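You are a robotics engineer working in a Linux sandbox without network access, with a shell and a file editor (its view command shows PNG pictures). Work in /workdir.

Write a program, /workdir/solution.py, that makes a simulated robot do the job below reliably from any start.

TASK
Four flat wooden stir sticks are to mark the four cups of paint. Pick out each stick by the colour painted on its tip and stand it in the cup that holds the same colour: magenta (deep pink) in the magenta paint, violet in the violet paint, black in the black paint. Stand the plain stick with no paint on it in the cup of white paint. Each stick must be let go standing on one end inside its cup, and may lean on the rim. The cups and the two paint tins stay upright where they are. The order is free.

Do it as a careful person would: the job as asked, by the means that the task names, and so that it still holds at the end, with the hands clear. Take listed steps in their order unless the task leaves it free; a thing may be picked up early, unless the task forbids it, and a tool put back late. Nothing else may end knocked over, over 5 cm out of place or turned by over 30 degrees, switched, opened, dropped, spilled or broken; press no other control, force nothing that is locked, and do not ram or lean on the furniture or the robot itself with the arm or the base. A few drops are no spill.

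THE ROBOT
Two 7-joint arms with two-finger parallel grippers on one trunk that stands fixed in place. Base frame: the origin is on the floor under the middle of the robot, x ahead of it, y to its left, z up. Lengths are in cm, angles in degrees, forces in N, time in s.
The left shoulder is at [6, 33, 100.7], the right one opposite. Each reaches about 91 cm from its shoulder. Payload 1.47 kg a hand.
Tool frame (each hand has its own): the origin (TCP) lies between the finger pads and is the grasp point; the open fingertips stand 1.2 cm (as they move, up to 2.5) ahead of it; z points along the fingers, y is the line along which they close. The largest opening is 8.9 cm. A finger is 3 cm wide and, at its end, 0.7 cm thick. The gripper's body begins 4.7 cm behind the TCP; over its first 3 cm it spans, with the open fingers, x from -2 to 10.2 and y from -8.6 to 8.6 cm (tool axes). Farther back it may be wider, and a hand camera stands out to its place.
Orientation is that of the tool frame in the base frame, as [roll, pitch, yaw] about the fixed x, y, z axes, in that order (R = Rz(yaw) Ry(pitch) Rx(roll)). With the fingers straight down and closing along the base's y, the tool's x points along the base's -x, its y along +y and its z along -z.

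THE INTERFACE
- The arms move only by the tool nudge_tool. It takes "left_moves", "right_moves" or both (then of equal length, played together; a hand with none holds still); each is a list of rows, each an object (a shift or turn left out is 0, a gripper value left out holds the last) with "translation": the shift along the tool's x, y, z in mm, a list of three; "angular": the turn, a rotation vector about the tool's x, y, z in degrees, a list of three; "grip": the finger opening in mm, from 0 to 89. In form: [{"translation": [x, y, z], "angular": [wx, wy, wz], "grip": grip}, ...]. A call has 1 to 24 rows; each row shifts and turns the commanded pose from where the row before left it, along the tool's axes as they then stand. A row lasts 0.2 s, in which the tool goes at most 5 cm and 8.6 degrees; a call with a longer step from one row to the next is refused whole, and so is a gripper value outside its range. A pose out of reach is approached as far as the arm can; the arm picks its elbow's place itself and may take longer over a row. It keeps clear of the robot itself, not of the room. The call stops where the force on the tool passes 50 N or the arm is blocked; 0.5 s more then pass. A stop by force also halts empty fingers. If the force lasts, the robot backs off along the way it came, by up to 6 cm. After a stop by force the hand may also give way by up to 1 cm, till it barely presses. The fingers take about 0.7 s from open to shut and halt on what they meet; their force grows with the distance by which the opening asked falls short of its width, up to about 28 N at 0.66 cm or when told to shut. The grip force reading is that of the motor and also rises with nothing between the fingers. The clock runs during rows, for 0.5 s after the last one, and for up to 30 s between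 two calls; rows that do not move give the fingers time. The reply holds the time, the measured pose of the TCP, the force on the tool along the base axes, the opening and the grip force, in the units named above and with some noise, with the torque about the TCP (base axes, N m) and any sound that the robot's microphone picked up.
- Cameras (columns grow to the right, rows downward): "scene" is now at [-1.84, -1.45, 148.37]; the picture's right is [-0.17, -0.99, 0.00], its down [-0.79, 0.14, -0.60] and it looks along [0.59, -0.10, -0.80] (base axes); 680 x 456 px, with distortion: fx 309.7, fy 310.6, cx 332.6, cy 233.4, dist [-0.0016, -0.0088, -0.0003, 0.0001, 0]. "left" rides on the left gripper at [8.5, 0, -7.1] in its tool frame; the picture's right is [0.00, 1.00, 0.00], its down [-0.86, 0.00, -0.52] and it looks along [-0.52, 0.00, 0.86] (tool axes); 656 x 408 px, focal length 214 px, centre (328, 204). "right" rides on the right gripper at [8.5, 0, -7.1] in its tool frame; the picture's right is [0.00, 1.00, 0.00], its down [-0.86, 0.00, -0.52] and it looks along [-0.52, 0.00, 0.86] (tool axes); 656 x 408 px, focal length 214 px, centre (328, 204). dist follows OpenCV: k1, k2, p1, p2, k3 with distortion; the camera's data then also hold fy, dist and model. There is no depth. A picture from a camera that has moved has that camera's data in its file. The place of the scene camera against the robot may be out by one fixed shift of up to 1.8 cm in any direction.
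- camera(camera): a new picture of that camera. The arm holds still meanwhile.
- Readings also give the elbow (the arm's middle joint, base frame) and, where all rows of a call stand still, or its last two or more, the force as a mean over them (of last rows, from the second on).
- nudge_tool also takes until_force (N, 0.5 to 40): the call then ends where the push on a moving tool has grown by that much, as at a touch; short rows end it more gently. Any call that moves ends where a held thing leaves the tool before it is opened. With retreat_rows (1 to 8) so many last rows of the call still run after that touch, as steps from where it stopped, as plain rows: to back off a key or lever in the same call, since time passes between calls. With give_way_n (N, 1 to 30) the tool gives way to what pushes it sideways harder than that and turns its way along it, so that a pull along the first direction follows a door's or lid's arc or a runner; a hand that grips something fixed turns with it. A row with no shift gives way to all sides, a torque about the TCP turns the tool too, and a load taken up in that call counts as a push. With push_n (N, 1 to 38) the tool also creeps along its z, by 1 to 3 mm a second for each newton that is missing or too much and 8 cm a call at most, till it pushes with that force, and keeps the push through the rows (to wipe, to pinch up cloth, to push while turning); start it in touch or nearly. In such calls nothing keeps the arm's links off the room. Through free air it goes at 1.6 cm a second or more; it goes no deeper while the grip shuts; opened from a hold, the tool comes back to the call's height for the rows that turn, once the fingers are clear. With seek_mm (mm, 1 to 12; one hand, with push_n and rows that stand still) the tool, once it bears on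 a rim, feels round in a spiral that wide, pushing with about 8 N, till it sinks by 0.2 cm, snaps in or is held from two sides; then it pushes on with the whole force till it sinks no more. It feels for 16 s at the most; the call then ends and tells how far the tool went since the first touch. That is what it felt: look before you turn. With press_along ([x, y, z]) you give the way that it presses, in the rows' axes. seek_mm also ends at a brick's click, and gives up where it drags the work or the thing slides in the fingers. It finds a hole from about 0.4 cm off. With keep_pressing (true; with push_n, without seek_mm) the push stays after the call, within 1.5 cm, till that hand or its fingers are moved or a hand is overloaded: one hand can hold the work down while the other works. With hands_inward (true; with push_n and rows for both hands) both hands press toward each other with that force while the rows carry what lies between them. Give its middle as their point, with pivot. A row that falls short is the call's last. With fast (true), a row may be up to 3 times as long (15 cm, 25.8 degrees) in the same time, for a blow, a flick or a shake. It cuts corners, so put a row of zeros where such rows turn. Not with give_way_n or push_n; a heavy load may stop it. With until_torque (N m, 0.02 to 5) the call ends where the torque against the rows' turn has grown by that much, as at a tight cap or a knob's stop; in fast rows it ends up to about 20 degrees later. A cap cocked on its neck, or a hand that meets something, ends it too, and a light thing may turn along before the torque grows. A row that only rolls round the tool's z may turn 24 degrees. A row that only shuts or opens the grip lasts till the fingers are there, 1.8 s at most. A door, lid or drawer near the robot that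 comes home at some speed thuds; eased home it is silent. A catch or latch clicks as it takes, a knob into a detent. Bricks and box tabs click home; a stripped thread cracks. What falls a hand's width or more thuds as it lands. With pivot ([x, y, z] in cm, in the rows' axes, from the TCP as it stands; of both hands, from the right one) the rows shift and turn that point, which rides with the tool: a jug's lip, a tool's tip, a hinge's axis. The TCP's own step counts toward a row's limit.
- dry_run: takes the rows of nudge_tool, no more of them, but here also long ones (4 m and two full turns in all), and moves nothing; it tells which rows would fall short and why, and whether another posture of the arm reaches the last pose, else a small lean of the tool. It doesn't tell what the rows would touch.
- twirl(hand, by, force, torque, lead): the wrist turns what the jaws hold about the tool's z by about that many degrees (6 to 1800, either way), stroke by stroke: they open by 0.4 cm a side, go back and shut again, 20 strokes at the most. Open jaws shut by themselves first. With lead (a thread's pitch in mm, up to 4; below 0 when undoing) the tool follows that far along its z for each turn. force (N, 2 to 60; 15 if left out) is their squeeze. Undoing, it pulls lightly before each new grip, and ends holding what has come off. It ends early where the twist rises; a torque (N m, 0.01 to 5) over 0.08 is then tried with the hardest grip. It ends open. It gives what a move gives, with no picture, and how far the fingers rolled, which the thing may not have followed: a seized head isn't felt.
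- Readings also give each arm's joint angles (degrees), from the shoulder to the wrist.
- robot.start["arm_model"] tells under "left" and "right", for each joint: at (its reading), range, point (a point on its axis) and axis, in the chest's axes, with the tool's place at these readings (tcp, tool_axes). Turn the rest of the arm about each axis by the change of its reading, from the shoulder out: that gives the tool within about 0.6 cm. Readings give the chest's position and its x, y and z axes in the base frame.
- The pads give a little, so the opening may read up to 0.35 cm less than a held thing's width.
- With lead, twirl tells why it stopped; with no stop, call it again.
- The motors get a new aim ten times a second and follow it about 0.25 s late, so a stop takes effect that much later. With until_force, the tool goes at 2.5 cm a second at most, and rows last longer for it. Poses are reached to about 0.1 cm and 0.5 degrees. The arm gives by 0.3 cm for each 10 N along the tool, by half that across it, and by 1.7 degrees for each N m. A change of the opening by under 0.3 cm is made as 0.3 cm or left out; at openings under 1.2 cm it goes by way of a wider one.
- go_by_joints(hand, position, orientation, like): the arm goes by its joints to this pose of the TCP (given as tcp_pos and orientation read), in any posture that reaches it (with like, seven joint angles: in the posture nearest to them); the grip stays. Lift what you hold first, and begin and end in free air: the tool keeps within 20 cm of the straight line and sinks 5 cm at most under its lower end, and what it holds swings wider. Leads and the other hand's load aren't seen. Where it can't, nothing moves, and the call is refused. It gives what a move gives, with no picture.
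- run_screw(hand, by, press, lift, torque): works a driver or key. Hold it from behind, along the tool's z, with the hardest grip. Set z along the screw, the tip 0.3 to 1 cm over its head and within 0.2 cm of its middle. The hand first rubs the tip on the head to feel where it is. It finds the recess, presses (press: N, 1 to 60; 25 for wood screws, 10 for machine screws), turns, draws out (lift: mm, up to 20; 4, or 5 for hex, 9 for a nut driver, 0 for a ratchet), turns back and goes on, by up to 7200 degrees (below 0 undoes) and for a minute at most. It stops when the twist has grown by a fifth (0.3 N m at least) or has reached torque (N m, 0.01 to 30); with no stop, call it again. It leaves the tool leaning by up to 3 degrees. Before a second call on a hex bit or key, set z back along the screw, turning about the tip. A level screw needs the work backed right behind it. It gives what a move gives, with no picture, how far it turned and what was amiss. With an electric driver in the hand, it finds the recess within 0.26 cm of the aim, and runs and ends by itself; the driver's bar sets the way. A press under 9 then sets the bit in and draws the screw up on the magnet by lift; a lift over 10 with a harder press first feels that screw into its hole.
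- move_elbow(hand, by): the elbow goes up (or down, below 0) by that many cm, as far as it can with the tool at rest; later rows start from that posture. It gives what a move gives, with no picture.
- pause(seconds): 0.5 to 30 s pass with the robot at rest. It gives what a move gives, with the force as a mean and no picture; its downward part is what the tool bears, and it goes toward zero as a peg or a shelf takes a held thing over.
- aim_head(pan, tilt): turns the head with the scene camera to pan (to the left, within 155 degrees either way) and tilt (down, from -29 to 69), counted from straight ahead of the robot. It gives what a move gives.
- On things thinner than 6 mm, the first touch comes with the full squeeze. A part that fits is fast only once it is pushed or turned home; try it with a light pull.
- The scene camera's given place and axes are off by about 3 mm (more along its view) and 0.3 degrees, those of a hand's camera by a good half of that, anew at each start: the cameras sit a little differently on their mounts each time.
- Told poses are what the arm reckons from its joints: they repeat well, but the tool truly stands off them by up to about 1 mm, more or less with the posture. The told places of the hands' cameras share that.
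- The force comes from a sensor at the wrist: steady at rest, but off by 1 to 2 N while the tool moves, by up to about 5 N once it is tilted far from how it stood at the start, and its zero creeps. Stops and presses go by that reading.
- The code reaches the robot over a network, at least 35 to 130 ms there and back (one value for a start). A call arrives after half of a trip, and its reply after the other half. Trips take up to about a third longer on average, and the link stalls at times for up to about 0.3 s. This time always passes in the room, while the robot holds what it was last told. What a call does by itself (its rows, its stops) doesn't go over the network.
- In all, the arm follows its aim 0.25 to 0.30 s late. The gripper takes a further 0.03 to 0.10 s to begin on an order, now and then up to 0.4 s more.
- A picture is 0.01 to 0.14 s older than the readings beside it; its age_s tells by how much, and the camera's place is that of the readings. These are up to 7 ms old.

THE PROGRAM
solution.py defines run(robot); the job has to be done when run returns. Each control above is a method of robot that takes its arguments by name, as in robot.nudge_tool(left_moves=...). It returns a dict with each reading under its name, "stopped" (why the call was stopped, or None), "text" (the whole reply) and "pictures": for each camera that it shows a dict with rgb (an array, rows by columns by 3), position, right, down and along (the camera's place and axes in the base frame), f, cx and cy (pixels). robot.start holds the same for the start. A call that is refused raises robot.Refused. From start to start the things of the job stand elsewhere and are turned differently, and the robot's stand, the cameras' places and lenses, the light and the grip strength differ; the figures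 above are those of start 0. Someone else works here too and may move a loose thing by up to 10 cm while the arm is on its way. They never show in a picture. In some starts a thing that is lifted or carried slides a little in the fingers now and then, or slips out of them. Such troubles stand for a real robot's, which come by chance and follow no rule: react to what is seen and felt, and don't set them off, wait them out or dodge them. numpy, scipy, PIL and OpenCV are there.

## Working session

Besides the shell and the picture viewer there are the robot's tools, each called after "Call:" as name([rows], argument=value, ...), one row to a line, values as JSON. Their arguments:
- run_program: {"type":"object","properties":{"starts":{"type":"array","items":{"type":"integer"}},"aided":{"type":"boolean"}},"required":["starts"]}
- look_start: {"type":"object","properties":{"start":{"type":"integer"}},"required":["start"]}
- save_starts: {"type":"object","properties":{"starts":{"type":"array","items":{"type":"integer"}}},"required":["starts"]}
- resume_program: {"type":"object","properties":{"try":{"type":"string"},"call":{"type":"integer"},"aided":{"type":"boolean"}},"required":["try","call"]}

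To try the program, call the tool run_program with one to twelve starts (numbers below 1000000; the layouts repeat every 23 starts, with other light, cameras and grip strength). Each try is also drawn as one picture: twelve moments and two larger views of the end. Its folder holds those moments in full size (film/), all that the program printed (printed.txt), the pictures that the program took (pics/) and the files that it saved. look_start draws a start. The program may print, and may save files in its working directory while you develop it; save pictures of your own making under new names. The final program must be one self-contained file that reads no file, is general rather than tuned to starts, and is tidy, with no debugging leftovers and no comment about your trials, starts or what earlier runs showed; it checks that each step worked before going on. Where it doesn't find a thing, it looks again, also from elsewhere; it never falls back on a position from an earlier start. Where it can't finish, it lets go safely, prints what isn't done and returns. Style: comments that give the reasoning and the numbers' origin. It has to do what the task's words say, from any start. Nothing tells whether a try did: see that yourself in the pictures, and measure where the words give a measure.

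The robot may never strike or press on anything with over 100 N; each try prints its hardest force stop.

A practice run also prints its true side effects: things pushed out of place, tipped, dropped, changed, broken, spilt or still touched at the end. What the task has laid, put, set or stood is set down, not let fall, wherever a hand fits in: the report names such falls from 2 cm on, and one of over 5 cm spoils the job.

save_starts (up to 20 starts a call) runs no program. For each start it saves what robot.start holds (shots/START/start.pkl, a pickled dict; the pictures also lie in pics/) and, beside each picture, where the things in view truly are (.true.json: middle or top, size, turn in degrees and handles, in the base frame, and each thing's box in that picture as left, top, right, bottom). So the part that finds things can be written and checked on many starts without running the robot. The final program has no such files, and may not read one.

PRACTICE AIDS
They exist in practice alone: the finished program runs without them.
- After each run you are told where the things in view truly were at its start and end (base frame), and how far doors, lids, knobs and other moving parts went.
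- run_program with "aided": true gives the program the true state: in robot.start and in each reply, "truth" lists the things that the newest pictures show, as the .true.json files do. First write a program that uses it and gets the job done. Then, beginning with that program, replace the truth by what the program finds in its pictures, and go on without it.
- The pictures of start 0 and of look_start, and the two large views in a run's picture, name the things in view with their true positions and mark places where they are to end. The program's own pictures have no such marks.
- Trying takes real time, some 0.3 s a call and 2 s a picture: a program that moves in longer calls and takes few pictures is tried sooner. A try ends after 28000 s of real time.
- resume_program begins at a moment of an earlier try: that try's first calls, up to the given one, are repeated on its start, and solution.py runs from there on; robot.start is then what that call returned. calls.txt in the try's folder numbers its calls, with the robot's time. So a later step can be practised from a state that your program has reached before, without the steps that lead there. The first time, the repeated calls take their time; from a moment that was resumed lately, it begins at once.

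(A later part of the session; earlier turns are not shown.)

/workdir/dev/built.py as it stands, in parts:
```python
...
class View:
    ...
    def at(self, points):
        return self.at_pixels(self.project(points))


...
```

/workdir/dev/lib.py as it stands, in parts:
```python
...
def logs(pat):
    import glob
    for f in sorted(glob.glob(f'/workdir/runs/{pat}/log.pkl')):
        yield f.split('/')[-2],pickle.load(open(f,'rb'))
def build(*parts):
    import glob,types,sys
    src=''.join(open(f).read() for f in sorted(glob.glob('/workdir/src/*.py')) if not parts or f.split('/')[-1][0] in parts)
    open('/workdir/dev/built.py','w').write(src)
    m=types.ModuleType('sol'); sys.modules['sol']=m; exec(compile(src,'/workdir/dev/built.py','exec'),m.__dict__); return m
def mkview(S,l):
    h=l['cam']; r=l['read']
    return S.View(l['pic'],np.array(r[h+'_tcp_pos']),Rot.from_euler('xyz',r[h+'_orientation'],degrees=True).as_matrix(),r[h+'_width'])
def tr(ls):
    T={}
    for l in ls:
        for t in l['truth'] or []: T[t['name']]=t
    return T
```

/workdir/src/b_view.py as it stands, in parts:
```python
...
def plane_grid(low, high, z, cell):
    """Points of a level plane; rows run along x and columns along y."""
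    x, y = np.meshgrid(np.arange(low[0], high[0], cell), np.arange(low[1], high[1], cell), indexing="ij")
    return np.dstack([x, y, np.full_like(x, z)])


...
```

View /workdir/dev/m1.png

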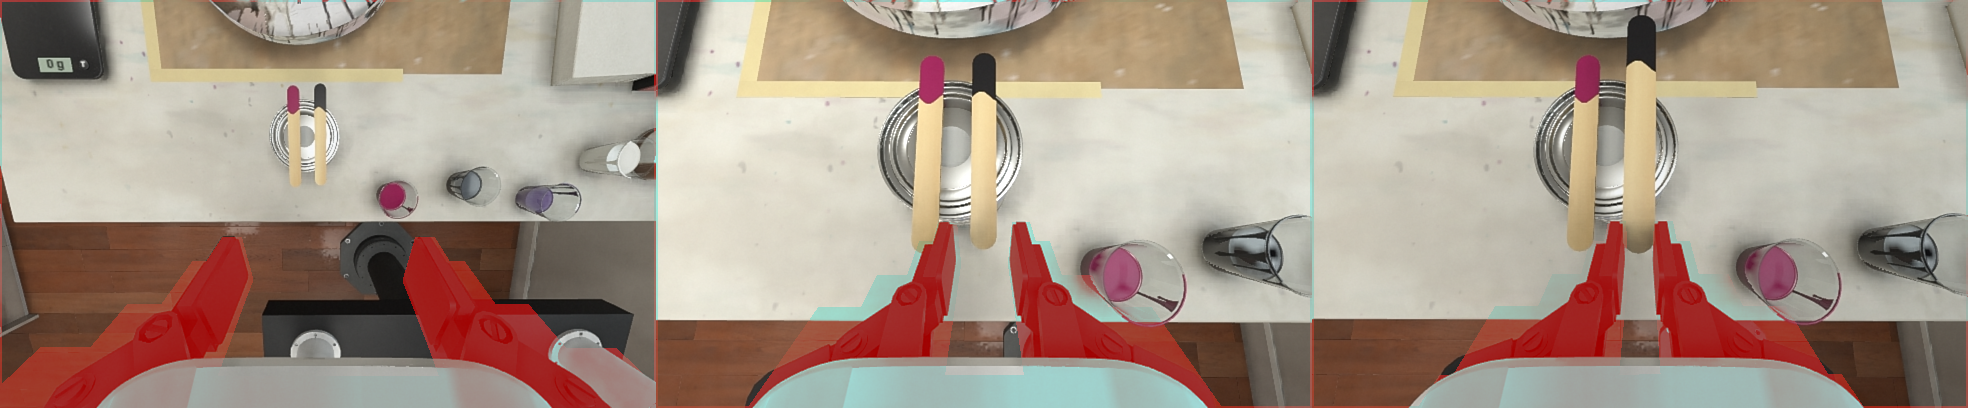

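```bash
cd /workdir; ls; ls dev src runs shots; cat src/a_head.py; cat src/b_view.py
```

```text
dev
pics
runs
shots
solution.py
src
start0
dev:
base.py
built.py
exp1.py
exp2.py
exp3.py
exp4.py
lib.py
m1.png
m2.png
mont.py
show.py

runs:
002_start1
003_start2
004_start2
005_start25
006_start0
006_start1
006_start3
006_start4
006_start5
006_start6
007_start10
007_start7
007_start8
007_start9
008_start1

shots:
0
1
10
11
2
3
4
5
6
7
8
9

src:
a_head.py
b_view.py
"""Stand four stir sticks in the cups of paint that match their tips.

A stick is pinched by its edges near one end, with the fingers slanted
against it.  Tipping the hand then points the stick down at the slant in
which it rests in a cup, so it is set on the cup's floor and let go there.
Everything is measured with the hand cameras, and again just before each touch.

Lengths are in cm, angles in degrees, forces in N, all in the base frame.
"""
from dataclasses import dataclass

import cv2
import numpy as np
from scipy.optimize import least_squares
from scipy.spatial.transform import Rotation

# Sizes of the things, as listed with them or measured on them.
STICK_LENGTH, STICK_WIDTH, STICK_THICKNESS = 15.0, 1.8, 0.2
TIN_RADIUS, TIN_HEIGHT = 5.4, 11.8
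CUP_HEIGHT, CUP_RIM_RADIUS, CUP_FOOT_RADIUS = 7.1, 3.5, 2.5
CUP_FLOOR = 0.4                     # inner floor above the table
COLOURS = ("magenta", "violet", "black", "white")   # "white" is also the plain stick

# The gripper, in tool axes (from the robot's description).
FINGER_TIP = 2.47                   # nearly shut fingers end this far ahead of the TCP
FINGER_HALF = 1.5                   # half a finger's width
FULLY_OPEN = 8.9
UP = np.array([0.0, 0.0, 1.0])


def unit(v):
    v = np.asarray(v, float)
    return v / np.linalg.norm(v, axis=-1, keepdims=True)


def heading(angle):
    return np.array([np.cos(np.radians(angle)), np.sin(np.radians(angle)), 0.0])


def bearing(v):
    return float(np.degrees(np.arctan2(v[1], v[0])))


def wrap(angle):
    return (angle + 180.0) % 360.0 - 180.0


def gripper_boxes(opening):
    """Boxes (low corner, high corner) round the hand, in tool axes."""
    # The fingers swing on 5.5 cm links, so the tips draw back as they open.
    tip = FINGER_TIP - 5.5 + np.sqrt(5.5 ** 2 - (opening / 2 - 0.9) ** 2)
    boxes = [((-2.0, -5.0, -8.0), (2.0, 5.0, -4.7)),        # palm
             ((-3.8, -5.0, -20.0), (3.8, 5.0, -8.0)),       # body
             ((2.0, -2.3, -11.0), (10.2, 2.3, -4.7)),       # camera
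             ((-9.0, -9.0, -31.0), (9.0, 9.0, -20.0))]      # wrist, whichever way it is bent
    # A finger thickens in steps from its 0.7 cm tip to its linkage.
    for thickness, front, back in ((0.75, 0.0, 1.6), (1.4, 1.6, 3.6), (2.6, 3.6, 5.0), (4.1, 5.0, 11.0)):
        for side in (-1, 1):
            inner, outer = side * opening / 2, side * (opening / 2 + thickness)
            boxes.append(((-FINGER_HALF, min(inner, outer), tip - back),
                          (FINGER_HALF, max(inner, outer), tip - front)))
    return np.array(boxes)


def box_points(box, spacing):
    """Points that fill a box at about that spacing, corners included."""
    ticks = [np.linspace(lo, hi, int(np.ceil((hi - lo) / spacing)) + 1) for lo, hi in zip(*box)]
    return np.stack(np.meshgrid(*ticks), -1).reshape(-1, 3)


# ---------------------------------------------------------------- pictures

# Colours are kept as (brightness, red - green, yellow - blue).  Wood differs from the
# table in hue far more than in brightness, so the two hue parts count 2.5-fold.
HUE_GAIN = 2.5
OPPONENT = np.array([[1 / 3, 1 / 3, 1 / 3], [HUE_GAIN, -HUE_GAIN, 0],
                     [HUE_GAIN / 2, HUE_GAIN / 2, -HUE_GAIN]], np.float32)


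class View:
    """A hand camera's picture, scaled so that the pale table top reads (1, 0, 0)."""

    def __init__(self, picture, tcp, rotation, opening):
        self.origin = np.array(picture["position"], float)
        self.axes = np.array([picture["right"], picture["down"], picture["along"]], float)
        self.focal = float(picture["f"])
        self.centre = np.array([picture["cx"], picture["cy"]], float) - 0.5   # OpenCV's pixel middles
        self.tcp, self.rotation = tcp, rotation
        rgb = picture["rgb"].astype(np.float32)

        # The hand's own fingers and palm hide the lower middle of the picture.
        free = np.ones(rgb.shape[:2], np.float32)
        boxes = gripper_boxes(opening)
        for box in (boxes[0], *boxes[4:]):
            corners = box_points(box, 99.0)
            corners[:, 2] = np.maximum(corners[:, 2], -6.5)     # the rest is behind the lens
            pixels = self.project(tcp + corners @ rotation.T)
            cv2.fillConvexPoly(free, cv2.convexHull(np.round(pixels).astype(np.int32)), 0.0)
        free = cv2.erode(free, np.ones((5, 5)), borderValue=0)

        # The table is the largest pale, colourless thing in any of these views.
        pixels = rgb[::3, ::3][free[::3, ::3] > 0]
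        brightness = pixels.mean(1)
        pale = (np.ptp(pixels, axis=1) < 0.25 * pixels.max(1)) & (brightness >= np.percentile(brightness, 60))
        white = np.median(pixels[pale] if pale.any() else pixels, axis=0)
        self.image = np.dstack([cv2.GaussianBlur((rgb / white) @ OPPONENT.T, (0, 0), 0.6), free])

    def project(self, points):
        local = (points - self.origin) @ self.axes.T
        return self.centre + self.focal * local[..., :2] / np.maximum(local[..., 2:], 0.5)

    def at_pixels(self, pixels):
        """Colours at these pixels, and whether the view is free there."""
        flat = np.clip(pixels, -9, 9999).reshape(-1, 2).astype(np.float32)
        padded = np.concatenate([flat, np.zeros((-len(flat) % 1024, 2), np.float32)])
        values = cv2.remap(self.image, padded.reshape(-1, 1024, 2), None, cv2.INTER_LINEAR)
        values = values.reshape(-1, 4)[:len(flat)].reshape(*pixels.shape[:-1], 4)
        return values[..., :3], values[..., 3] > 0.99

    def at(self, points):
        return self.at_pixels(self.project(points))


def plane_grid(low, high, z, cell):
    """Points of a level plane; rows run along x and columns along y."""
    x, y = np.meshgrid(np.arange(low[0], high[0], cell), np.arange(low[1], high[1], cell), indexing="ij")
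    return np.dstack([x, y, np.full_like(x, z)])


def peaks(score, radius, least):
    """Indices of the local maxima of a map that reach `least`, best first."""
    score = score.astype(np.float32)
    tops = np.argwhere((score >= cv2.dilate(score, np.ones((2 * radius + 1,) * 2))) & (score >= least))
    return sorted(map(tuple, tops), key=lambda index: -score[index])


def edge_field(view, grid, cell):
    """Edge directions on a plane, as doubled angles: length 1 on the crest of a clear edge.

    Faint edges (clear plastic, white paint on a pale table) count almost as much as strong
    ones, and glare that turns a dark surface bright doesn't change them.
    """
    colour, free = view.at(grid)
    pixel = np.linalg.norm(grid[..., 2].mean() - view.origin[2]) / view.focal / cell    # in cells
    colour = cv2.GaussianBlur(colour * np.float32([1, 0.4, 0.4]), (0, 0), max(0.5, 0.6 * pixel))
    dx, dy = np.gradient(colour, axis=(0, 1))
    xx, yy, xy = (dx * dx).sum(2), (dy * dy).sum(2), (dx * dy).sum(2)
    strength = np.sqrt(xx + yy) + 1e-6
    reach = 2 * int(round(max(1.0, 1.5 * pixel))) + 1
    grain = 0.015 / max(pixel, 0.7)     # slope that camera grain alone gives
    crest = strength / cv2.dilate(strength, np.ones((reach, reach)))
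    free = cv2.erode(free.astype(np.float32), np.ones((reach, reach)))
    weight = free * crest ** 2 / (strength + grain) / strength
    return weight * (xx - yy), weight * 2 * xy, free


def ring_score(views, low, high, z, radius, cell):
    """For each place on a plane, how much of a circle round it shows as an edge (0 to 1)."""
    pad = int(np.ceil(radius / cell)) + 2
    grid = plane_grid(np.asarray(low[:2]) - pad * cell, np.asarray(high[:2]) + pad * cell, z, cell)
    dx, dy = np.mgrid[-pad:pad + 1, -pad:pad + 1]
    ring = np.maximum(0, 1 - np.abs(np.hypot(dx, dy) - radius / cell) / max(1.0, 0.12 / cell))
    ring = (ring / ring.sum()).astype(np.float32)
    angle = 2 * np.arctan2(dy, dx).astype(np.float32)
    cos, sin, free = (sum(parts) for parts in zip(*(edge_field(view, grid, cell) for view in views)))
    found = cv2.filter2D(cos, -1, ring * np.cos(angle)) + cv2.filter2D(sin, -1, ring * np.sin(angle))
    # What no view shows counts as missing, but a view that is blocked doesn't spoil the others.
    seen = np.maximum(cv2.filter2D(free, -1, ring), min(len(views), 2) * 0.75)
    return (found / seen)[pad:-pad, pad:-pad], grid[pad:-pad, pad:-pad]
```

```bash
cd /workdir; cat dev/lib.py; cat dev/base.py; cat dev/exp2.py; cat dev/show.py
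```

```text
import numpy as np, pickle, json, cv2
from scipy.spatial.transform import Rotation as Rot
def load(s): return pickle.load(open(f'/workdir/shots/{s}/start.pkl','rb'))
def truth(s):
    seen={}
    for c in ['scene','left','right']:
        for t in json.load(open(f'/workdir/shots/{s}/pics/000_{c}.true.json'))['things']: seen[t['name']]=t
    return seen
def ray(p,u,v):
    x=(u-p['cx'])/p['f']; y=(v-p['cy'])/p.get('fy',p['f'])
    return np.array(p['along'])+x*np.array(p['right'])+y*np.array(p['down'])
def onplane(p,u,v,z):
    r=ray(p,u,v); o=np.array(p['position']); return o+r*(z-o[2])/r[2]
def fk(m,q,chest=np.array([0,0,100.7])):
    R=np.eye(3); t=np.zeros(3); pts=[]
    for a,p,q0,qq in zip(m['axis'],m['point'],m['at'],q):
        a=np.array(a); a=a/np.linalg.norm(a); p=np.array(p)
        pts.append(R@p+t+chest)
        r=Rot.from_rotvec(a*np.radians(qq-q0)).as_matrix()
        t=t+R@(p-r@p); R=R@r
    return R@np.array(m['tcp'])+t+chest, R@np.array(m['tool_axes']).T, pts
def proj(p,X):
    d=np.asarray(X,float)-np.array(p['position']); z=d@np.array(p['along'])
    return np.stack([p['cx']+p['f']*(d@np.array(p['right']))/z,p['cy']+p.get('fy',p['f'])*(d@np.array(p['down']))/z],-1)
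def logs(pat):
    import glob
    for f in sorted(glob.glob(f'/workdir/runs/{pat}/log.pkl')):
        yield f.split('/')[-2],pickle.load(open(f,'rb'))
def build(*parts):
    import glob,types,sys
    src=''.join(open(f).read() for f in sorted(glob.glob('/workdir/src/*.py')) if not parts or f.split('/')[-1][0] in parts)
    open('/workdir/dev/built.py','w').write(src)
    m=types.ModuleType('sol'); sys.modules['sol']=m; exec(compile(src,'/workdir/dev/built.py','exec'),m.__dict__); return m
def mkview(S,l):
    h=l['cam']; r=l['read']
    return S.View(l['pic'],np.array(r[h+'_tcp_pos']),Rot.from_euler('xyz',r[h+'_orientation'],degrees=True).as_matrix(),r[h+'_width'])
def tr(ls):
    T={}
    for l in ls:
        for t in l['truth'] or []: T[t['name']]=t
    return T
import numpy as np, json, pickle
from scipy.spatial.transform import Rotation as Rot

def unit(v): v=np.asarray(v,float); return v/np.linalg.norm(v)
def pick_R(alpha,yaw=0.0):
    a=np.radians(alpha)
    z=np.array([np.cos(a),0,-np.sin(a)]); x=np.array([np.sin(a),0,np.cos(a)])
    return Rot.from_euler('z',yaw,degrees=True).as_matrix()@np.column_stack([x,np.cross(z,x),z])
def place_R(alpha,yaw=0.0):
    a=np.radians(alpha)
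    z=np.array([np.sin(a),0,-np.cos(a)]); x=np.array([-np.cos(a),0,-np.sin(a)])
    return Rot.from_euler('z',yaw,degrees=True).as_matrix()@np.column_stack([x,np.cross(z,x),z])
class B:
    def __init__(s,robot): s.r=robot; s.last=robot.start; s.n=0; s.log=[]
    def pose(s,h): return np.array(s.last[h+'_tcp_pos'],float),Rot.from_euler('xyz',s.last[h+'_orientation'],degrees=True).as_matrix()
    def rows(s,h,p1,R1,step=4.0,turn=8.0,grip=None):
        p0,R0=s.pose(h)
        D=R0.T@R1
        # swing and twist
        q=Rot.from_matrix(D).as_quat(); tw=np.degrees(2*np.arctan2(q[2],q[3])); tw=(tw+180)%360-180
        sw=Rot.from_matrix(D@Rot.from_euler('z',-tw,degrees=True).as_matrix()).as_rotvec()
        m=s.r.start['arm_model'][h]; sg=np.sign(np.dot(m['axis'][6],m['tool_axes'][2]))
        q7=s.last[h+'_joint angles'][6]
        if abs(tw)>100: tw=min((tw,tw-360*np.sign(tw)),key=lambda t:abs(q7+sg*t))
        n=int(max(1,np.ceil(np.linalg.norm(p1-p0)/step),np.ceil(np.hypot(tw,np.degrees(np.linalg.norm(sw)))*1.05/turn)))
        rows=[];p,R=p0,R0
        for k in range(1,n+1):
            t=k/n; pk=p0+t*(p1-p0); Rk=R0@Rot.from_rotvec(sw*t).as_matrix()@Rot.from_euler('z',tw*t,degrees=True).as_matrix()
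            row={'translation':(10*R.T@(pk-p)).tolist(),'angular':np.degrees(Rot.from_matrix(R.T@Rk).as_rotvec()).tolist()}
            if grip is not None: row['grip']=grip
            rows.append(row); p,R=pk,Rk
        return rows
    def go(s,h,p1,R1,step=4.0,turn=8.0,grip=None,**kw):
        p1=np.array(p1,float)
        rows=s.rows(h,p1,R1,step,turn,grip)
        for i in range(0,len(rows),24):
            s.last=s.r.nudge_tool(**{h+'_moves':rows[i:i+24]},**kw)
            if s.last['stopped']: print('STOP',s.last['stopped']); break
        p,R=s.pose(h)
        print(f"t={s.last['t']} {h} n={len(rows)} err={(p-p1).round(2)} rot={np.degrees(Rot.from_matrix(R.T@R1).magnitude()):.2f} q={s.last[h+'_joint angles']} elbow={s.last[h+'_elbow']} F={s.last[h+'_contact_force']} w={s.last[h+'_width']} pics={list(s.last.get('pictures',{}))}")
        return s.last
    def grip(s,h,w):
        s.last=s.r.nudge_tool(**{h+'_moves':[{'grip':w}]}); print('grip',w,s.last[h+'_width'],s.last[h+'_grasp_force'],s.last[h+'_contact_force'])
    def cam(s,h,tag=''):
        rep=s.r.camera(camera=h); s.last={**s.last,**rep}
        s.log.append(dict(tag=tag,cam=h,pic=s.last['pictures'][h],truth=s.last.get('truth'),read={k:v for k,v in s.last.items() if k not in('pictures','truth','text')}))
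        return s.last['pictures'][h]
    def save(s): pickle.dump(s.log,open('log.pkl','wb'))
LIKE={'left':[10,-30,-5,135,-5,60,5],'right':[10,-30,-5,135,-5,60,5]}
def eul(R): return Rot.from_matrix(R).as_euler('xyz',degrees=True).tolist()
def run(robot):
    b=B(robot)
    T={}
    def cam(h,tag):
        b.cam(h,tag)
        for x in b.last.get('truth') or []: T[x['name']]=x
    for x in robot.start['truth']: T[x['name']]=x
    def home(h,p,R):
        t0=b.last['t']
        try:
            b.last=robot.go_by_joints(hand=h,position=list(map(float,p)),orientation=eul(R),like=LIKE[h])
            print('home',h,b.last['t']-t0,b.last[h+'_tcp_pos'],b.last[h+'_joint angles'],b.last['stopped'])
        except robot.Refused as e:
            print('REFUSED',e); b.go(h,p,R)
    S={'left':1,'right':-1}
    RS=pick_R(68)
    def survey(tag):
        home('left',[47,30,112],RS); home('right',[47,-40,112],RS)
        cam('left',tag); cam('right',tag)
        b.go('left',[47,8,112],RS); cam('left',tag); b.go('left',[47,35,112],RS)
        b.go('right',[47,-15,112],RS); cam('right',tag); b.go('right',[47,-40,112],RS)
    survey('survey')
    if LOOK:
        for pan in (-130,-80,100):
            b.last=robot.aim_head(pan=pan,tilt=35); cam('scene','room')
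        b.last=robot.aim_head(pan=0,tilt=50)
    for h,name,cupn,off,lean in (('left','black-tipped stir stick','cup of black paint',1.3,13),('left','magenta-tipped stir stick','cup of magenta paint',0.8,17),('right','violet-tipped stir stick','cup of violet paint',1.3,13),('right','spare stir stick','cup of white paint',1.7,10)):
        al=50
        R=pick_R(al)
        def gp():
            c=np.array(T[name]['centre']); return c, c-[7.5,0,0]+[1.8,0,-0.1]-R@np.array([1.5,0,2.5])
        c,p=gp()
        b.go(h,p+[5,0,12],R,grip=33); cam(h,'above')
        c,p=gp()
        if LOOK:
            print(robot.dry_run(**{h+'_moves':b.rows(h,p,R)})['text'])
            print(robot.dry_run(**{h+'_moves':b.rows(h,p-[12,0,0],R)}))
        b.go(h,p+[0,0,3],R,step=2.5); cam(h,'pre')
        c,p=gp()
        b.go(h,p,R,step=0.4,until_force=3); cam(h,'at')
        b.grip(h,0)
        if abs(b.last[h+'_width']-1.8)>0.3: print('NOGRIP'); b.grip(h,40); b.go(h,p+[5,0,14],R); continue
        b.go(h,p+[0,0,3],R,step=1); cam(h,'lift'); print(T[name])
        tip=R.T@(c+[7.5,0,0]-p)
        b.go(h,[p[0]+3,p[1],105],R)
        off=-1.4; lean=30
        def cp():
            cup=np.array(T[cupn]['centre'])
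            yaw=np.degrees(np.arctan2(cup[1]-33*S[h],cup[0]-6))
            Rp=place_R(al-lean,yaw); hd=unit(Rp[:,2]*[1,1,0]); d=Rp@np.array([np.sin(np.radians(al)),0,np.cos(np.radians(al))])
            return np.array([cup[0],cup[1],76.45])+off*hd,Rp,hd,d
        def lost():
            if b.last[h+'_width']>1.5: return False
            print('LOST'); cam('scene','lost'); home(h,[47,35*S[h],112],RS); b.grip(h,89); cam(h,'lost'); b.go(h,[47,15*S[h],112],RS); cam(h,'lost'); print(T[name]); return True
        if lost(): continue
        f,Rp,hd,d=cp()
        b.go(h,f-3*hd+[0,0,14]-Rp@tip,Rp); cam(h,'back'); print(T[name])
        if lost(): continue
        f,Rp,hd,d=cp()
        b.go(h,f-2*hd+[0,0,8.5]-Rp@tip,Rp,step=2); cam(h,'near')
        if lost(): continue
        f,Rp,hd,d=cp()
        p,Rn=b.pose(h); g=np.array([1.0,0,2.1]); cc=Rn.T@(np.array(T[name]['centre'])-p); tip=cc+7.5*unit(cc-g); print('tip',tip.round(2))
        b.go(h,f+0.8*hd+[0,0,8]-Rp@tip,Rp,step=1.5)
        b.go(h,f+0.8*hd+[0,0,4.5]-Rp@tip,Rp,step=1.0,until_force=3); cam(h,'in')
        b.go(h,f+[0,0,0.5]-Rp@tip,Rp,step=0.5,until_force=3)
        b.go(h,f-[0,0,0.5]-Rp@tip,Rp,step=0.05,until_force=1.0); print('torque',b.last[h+'_torque']); cam(h,'touch'); print(T[name])
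        b.grip(h,33)
        p,R2=b.pose(h)
        b.go(h,p-6*d-2*hd,R2,step=1.5); cam(h,'away'); print('RESULT',T[name],T[cupn]['centre'])
        b.go(h,[p[0],p[1],106],R2)
        home(h,[47,35*S[h],112],RS)
    b.grip('left',89); b.grip('right',89)
    survey('final')
    cam('scene','final')
    b.save(); print('\n'*3000)
LOOK=False
import pickle,cv2,numpy as np,sys
run=sys.argv[1]; idx=eval(sys.argv[2]); cols=int(sys.argv[3]); sc=float(sys.argv[4]) if len(sys.argv)>4 else 1
L=pickle.load(open(f'/workdir/runs/{run}/log.pkl','rb'))
ims=[]
for i in idx:
    l=L[i]; im=np.zeros((456 if any(L[j]['cam']=='scene' for j in idx) else 408,680,3),np.uint8); r=l['pic']['rgb'][:,:,::-1]; im[:r.shape[0],:r.shape[1]]=r
    im=cv2.resize(im,None,fx=sc,fy=sc,interpolation=cv2.INTER_AREA)
    cv2.putText(im,f"{i} {l['cam']} {l['tag']}",(2,14),0,0.5,(0,255,255),1); ims.append(im)
while len(ims)%cols: ims.append(np.zeros_like(ims[0]))
cv2.imwrite('/workdir/dev/m1.png',np.vstack([np.hstack(ims[k:k+cols]) for k in range(0,len(ims),cols)]))
print(' '.join(f"{i}:{l['cam'][0]}-{l['tag']}" for i,l in enumerate(L)))
```

View /workdir/start0/pics/000_scene.png

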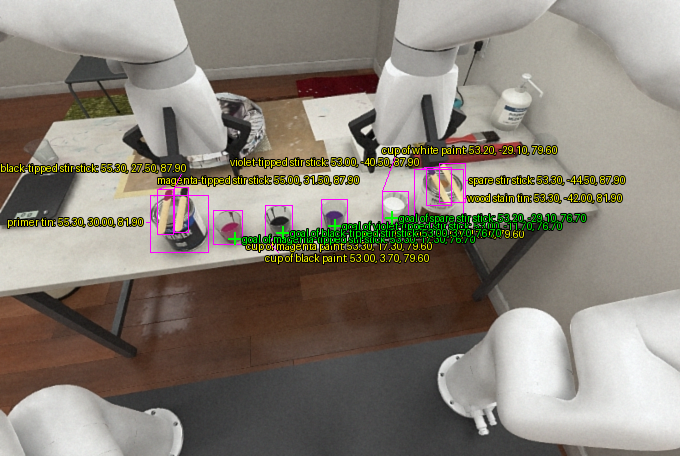

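```bash
cd /workdir; python dev/show.py 006_start0 "[0,1,2,3]" 2 1.2; python - <<'E'
import sys; sys.path.insert(0,'dev')
from lib import *
for n,L in logs('006_start0'):
    for k,t in tr(L[:4]).items(): print(t)
E
```

```text
0:l-survey 1:r-survey 2:l-survey 3:r-survey 4:l-above 5:l-pre 6:l-at 7:l-lift 8:l-back 9:l-near 10:l-in 11:l-touch 12:l-away 13:l-above 14:l-pre 15:l-at 16:l-lift 17:l-back 18:l-near 19:l-in 20:l-touch 21:l-away 22:r-above 23:r-pre 24:r-at 25:r-lift 26:r-back 27:r-near 28:r-in 29:r-touch 30:r-away 31:r-above 32:r-pre 33:r-at 34:r-lift 35:r-back 36:r-near 37:r-in 38:r-touch 39:r-away 40:l-final 41:r-final 42:l-final 43:r-final 44:s-final
{'name': 'magenta-tipped stir stick', 'centre': [55.0, 31.5, 87.9], 'size': [15.0, 1.8, 0.2], 'yaw': 0.0, 'tilt': 0, 'foot_top_z': [87.8, 88.0]}
{'name': 'cup of magenta paint', 'centre': [53.3, 17.3, 79.6], 'size': [7.3, 7.1, 7.1], 'yaw': 77.0, 'tilt': 0, 'foot_top_z': [76.0, 83.1]}
{'name': 'violet-tipped stir stick', 'centre': [53.0, -40.5, 87.9], 'size': [15.0, 1.8, 0.2], 'yaw': 0.0, 'tilt': 0, 'foot_top_z': [87.8, 88.0]}
{'name': 'cup of violet paint', 'centre': [53.0, -11.7, 79.6], 'size': [7.3, 7.1, 7.1], 'yaw': -134.0, 'tilt': 0, 'foot_top_z': [76.0, 83.1]}
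{'name': 'black-tipped stir stick', 'centre': [55.3, 27.5, 87.9], 'size': [15.0, 1.8, 0.2], 'yaw': 0.0, 'tilt': 0, 'foot_top_z': [87.8, 88.0]}
{'name': 'cup of black paint', 'centre': [53.0, 3.7, 79.6], 'size': [7.3, 7.1, 7.1], 'yaw': 136.0, 'tilt': 0, 'foot_top_z': [76.0, 83.1]}
{'name': 'spare stir stick', 'centre': [53.3, -44.5, 87.9], 'size': [15.0, 1.8, 0.2], 'yaw': 0.0, 'tilt': 0, 'foot_top_z': [87.8, 88.0]}
{'name': 'cup of white paint', 'centre': [53.2, -29.1, 79.6], 'size': [7.3, 7.1, 7.1], 'yaw': 58.0, 'tilt': 0, 'foot_top_z': [76.0, 83.1]}
{'name': 'wood stain tin', 'centre': [53.3, -42.0, 81.9], 'size': [10.8, 10.8, 11.8], 'yaw': -90.0, 'tilt': 0, 'foot_top_z': [76.0, 87.8]}
{'name': 'primer tin', 'centre': [55.3, 30.0, 81.9], 'size': [10.8, 10.8, 11.8], 'yaw': -90.0, 'tilt': 0, 'foot_top_z': [76.0, 87.8]}
```

View /workdir/dev/m1.png

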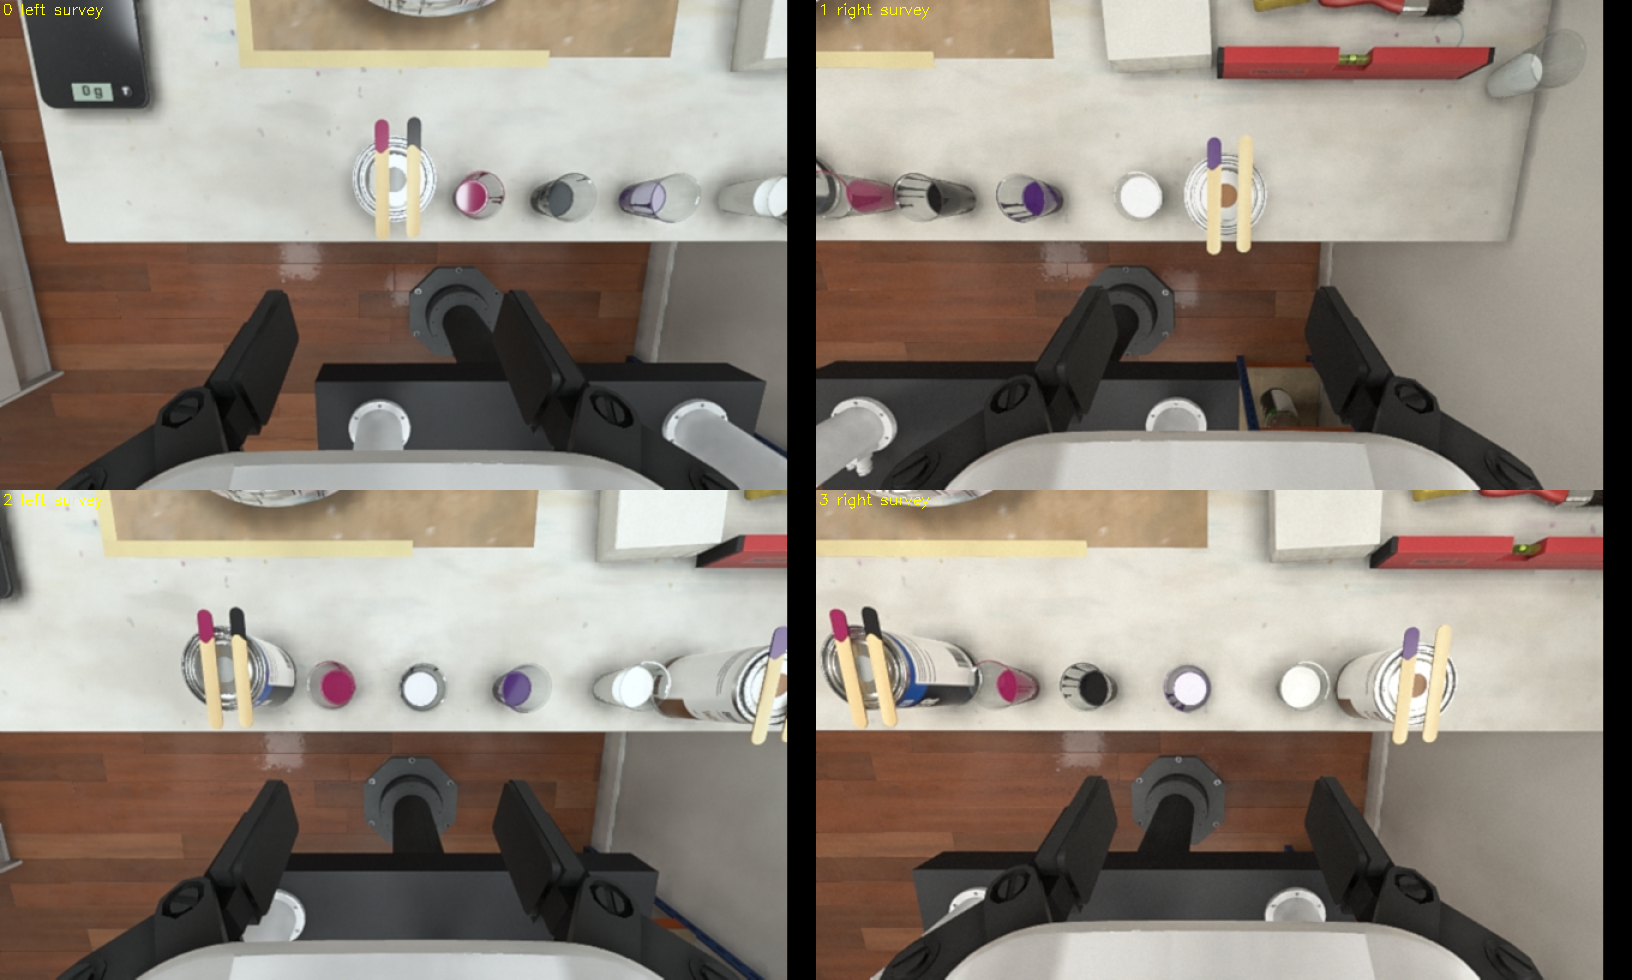

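```bash
cd /workdir; cat > dev/t_table.py <<'E'
import sys,time; sys.path.insert(0,'dev')
from lib import *
S=build('a','b')
def sweep(views,zs,cell):
    out=[]
    for z in zs:
        g=S.plane_grid((35,-60),(85,50),z,cell)
        tot=0;sq=0;n=0
        ims=[]
        for v in views:
            c,f=v.at(g)
            c=cv2.GaussianBlur(c,(0,0),0.25/cell)-cv2.GaussianBlur(c,(0,0),0.8/cell)
            f=cv2.erode(f.astype(np.float32),np.ones((int(3/cell),)*2))
            c=c/(np.linalg.norm(c,axis=2,keepdims=True)+0.02)*f[...,None]
            ims.append(c)
        s=sum(ims); num=(s*s).sum()-sum((i*i).sum() for i in ims); den=sum((i*i).sum() for i in ims)
        out.append(num/den)
    return np.array(out)
for n,L in logs('00[4-7]*'):
    V=[mkview(S,l) for l in L[:4]]
    t=time.time()
    zs=np.arange(60,96,1.0); s=sweep(V,zs,0.4); z0=zs[s.argmax()]
    z2=z0+np.arange(-1,1.01,0.25); s2=sweep(V,z2,0.25); p=np.polyfit(z2-z0,s2,2)
    print(n,z0,round(z0-p[1]/2/p[0],2),s.max().round(2),np.sort(s)[::-1][:8].round(2),round(time.time()-t,1))
E
python dev/t_table.py
```

```text
004_start2 76.0 76.07 0.92 [0.92 0.8  0.77 0.6  0.58 0.45 0.44 0.39] 0.7
005_start25 76.0 76.2 1.03 [1.03 0.95 0.9  0.89 0.87 0.86 0.82 0.76] 0.8
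006_start0 76.0 76.08 1.05 [1.05 0.99 0.94 0.93 0.93 0.93 0.89 0.86] 0.7
006_start1 76.0 76.0 1.11 [1.11 0.99 0.98 0.98 0.98 0.96 0.93 0.83] 0.7
006_start3 76.0 76.11 0.84 [0.84 0.79 0.76 0.76 0.75 0.74 0.74 0.72] 0.8
006_start4 77.0 75.51 0.98 [0.98 0.97 0.93 0.92 0.88 0.84 0.83 0.75] 0.7
006_start5 77.0 76.38 0.9 [0.9  0.89 0.86 0.85 0.83 0.79 0.72 0.66] 0.7
006_start6 76.0 76.12 0.78 [0.78 0.72 0.72 0.72 0.71 0.7  0.67 0.65] 0.7
007_start10 76.0 75.94 0.89 [0.89 0.86 0.83 0.83 0.82 0.81 0.77 0.75] 0.8
007_start7 76.0 76.35 0.83 [0.83 0.78 0.74 0.73 0.72 0.71 0.65 0.64] 0.8
007_start8 76.0 76.29 0.91 [0.91 0.87 0.84 0.83 0.82 0.76 0.74 0.69] 0.7
007_start9 76.0 75.76 1.01 [1.01 1.   0.96 0.92 0.9  0.88 0.85 0.83] 0.8
```

```bash
cd /workdir; cat > dev/t_table.py <<'E'
import sys,time; sys.path.insert(0,'dev')
from lib import *
S=build('a','b')
def sweep(views,zs,cell):
    out=[]
    for z in zs:
        g=S.plane_grid((35,-60),(85,50),z,cell)
        ims=[]
        for v in views:
            c,f=v.at(g)
            c=np.gradient(cv2.GaussianBlur(c,(0,0),0.3/cell),axis=1)/cell
            f=cv2.erode(f.astype(np.float32),np.ones((int(2/cell),)*2))
            c=c/(np.linalg.norm(c,axis=2,keepdims=True)+0.05)*f[...,None]
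            ims.append(c)
        s=sum(ims); den=sum((i*i).sum() for i in ims)
        out.append((s*s).sum()/den-1)
    return np.array(out)
for n,L in logs('00[4-7]*'):
    V=[mkview(S,l) for l in L[:4]]
    t=time.time()
    zs=np.arange(60,96,1.0); s=sweep(V,zs,0.4); z0=zs[s.argmax()]
    z2=z0+np.arange(-1,1.01,0.25); s2=sweep(V,z2,0.25); p=np.polyfit(z2-z0,s2,2)
    print(n,z0,round(z0-p[1]/2/p[0],2),s.max().round(2),(100*s[10:31]).round().astype(int),round(time.time()-t,1))
E
python dev/t_table.py
```

```text
004_start2 76.0 76.04 0.78 [41 45 49 53 61 71 78 71 57 48 43 41 40 34 30 32 41 50 51 39 23] 0.7
005_start25 76.0 76.26 0.66 [ -8  -5  -2   8  22  42  66  59  50  43  40  26  12  -3 -16 -20 -13  10
  14  -7 -15] 0.7
006_start0 76.0 76.22 0.52 [-14 -10  -6   0  12  32  52  47  42  36  30  18   6  -7 -21 -27 -18   7
  17  -8 -16] 0.7
006_start1 76.0 76.05 0.71 [-10  -6   0  11  26  51  71  59  55  50  42  28  10  -9 -20 -25 -17  12
  12 -11 -18] 0.7
006_start3 76.0 76.17 0.46 [ -4  -2   2   8  16  31  46  41  37  30  26  21  12   3  -9 -15  -9   4
  15  -1 -12] 0.7
006_start4 76.0 76.47 0.62 [ -6  -3   2   8  17  36  62  62  56  49  43  29  14  -1 -14 -22 -16   3
  14  -6 -16] 0.7
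006_start5 77.0 76.36 0.68 [-11  -9  -6   1  12  34  66  68  59  48  42  33  22   2 -10 -16 -17   1
  12  -4 -17] 0.7
006_start6 76.0 76.16 0.53 [ -6  -3   1   7  16  35  53  46  39  36  33  24  11  -2 -15 -18 -13   4
  15  -3 -12] 0.7
007_start10 76.0 76.02 0.53 [ -3   0   4  12  22  42  53  48  44  40  33  20   6  -5 -19 -21 -10  10
   7 -13 -18] 0.7
007_start7 76.0 76.31 0.62 [ -7  -5  -1   6  17  38  62  58  47  38  34  28  19  -2 -13 -18 -12   7
   8 -11 -16] 0.7
007_start8 76.0 76.32 0.61 [ -7  -4   0   9  20  39  61  57  54  48  40  24  11  -4 -16 -22 -13   7
   9  -9 -17] 0.7
007_start9 76.0 75.89 0.62 [ -6  -2   3  12  27  52  62  53  46  41  33  19   8  -6 -18 -21 -10  11
   7 -13 -15] 0.7
```

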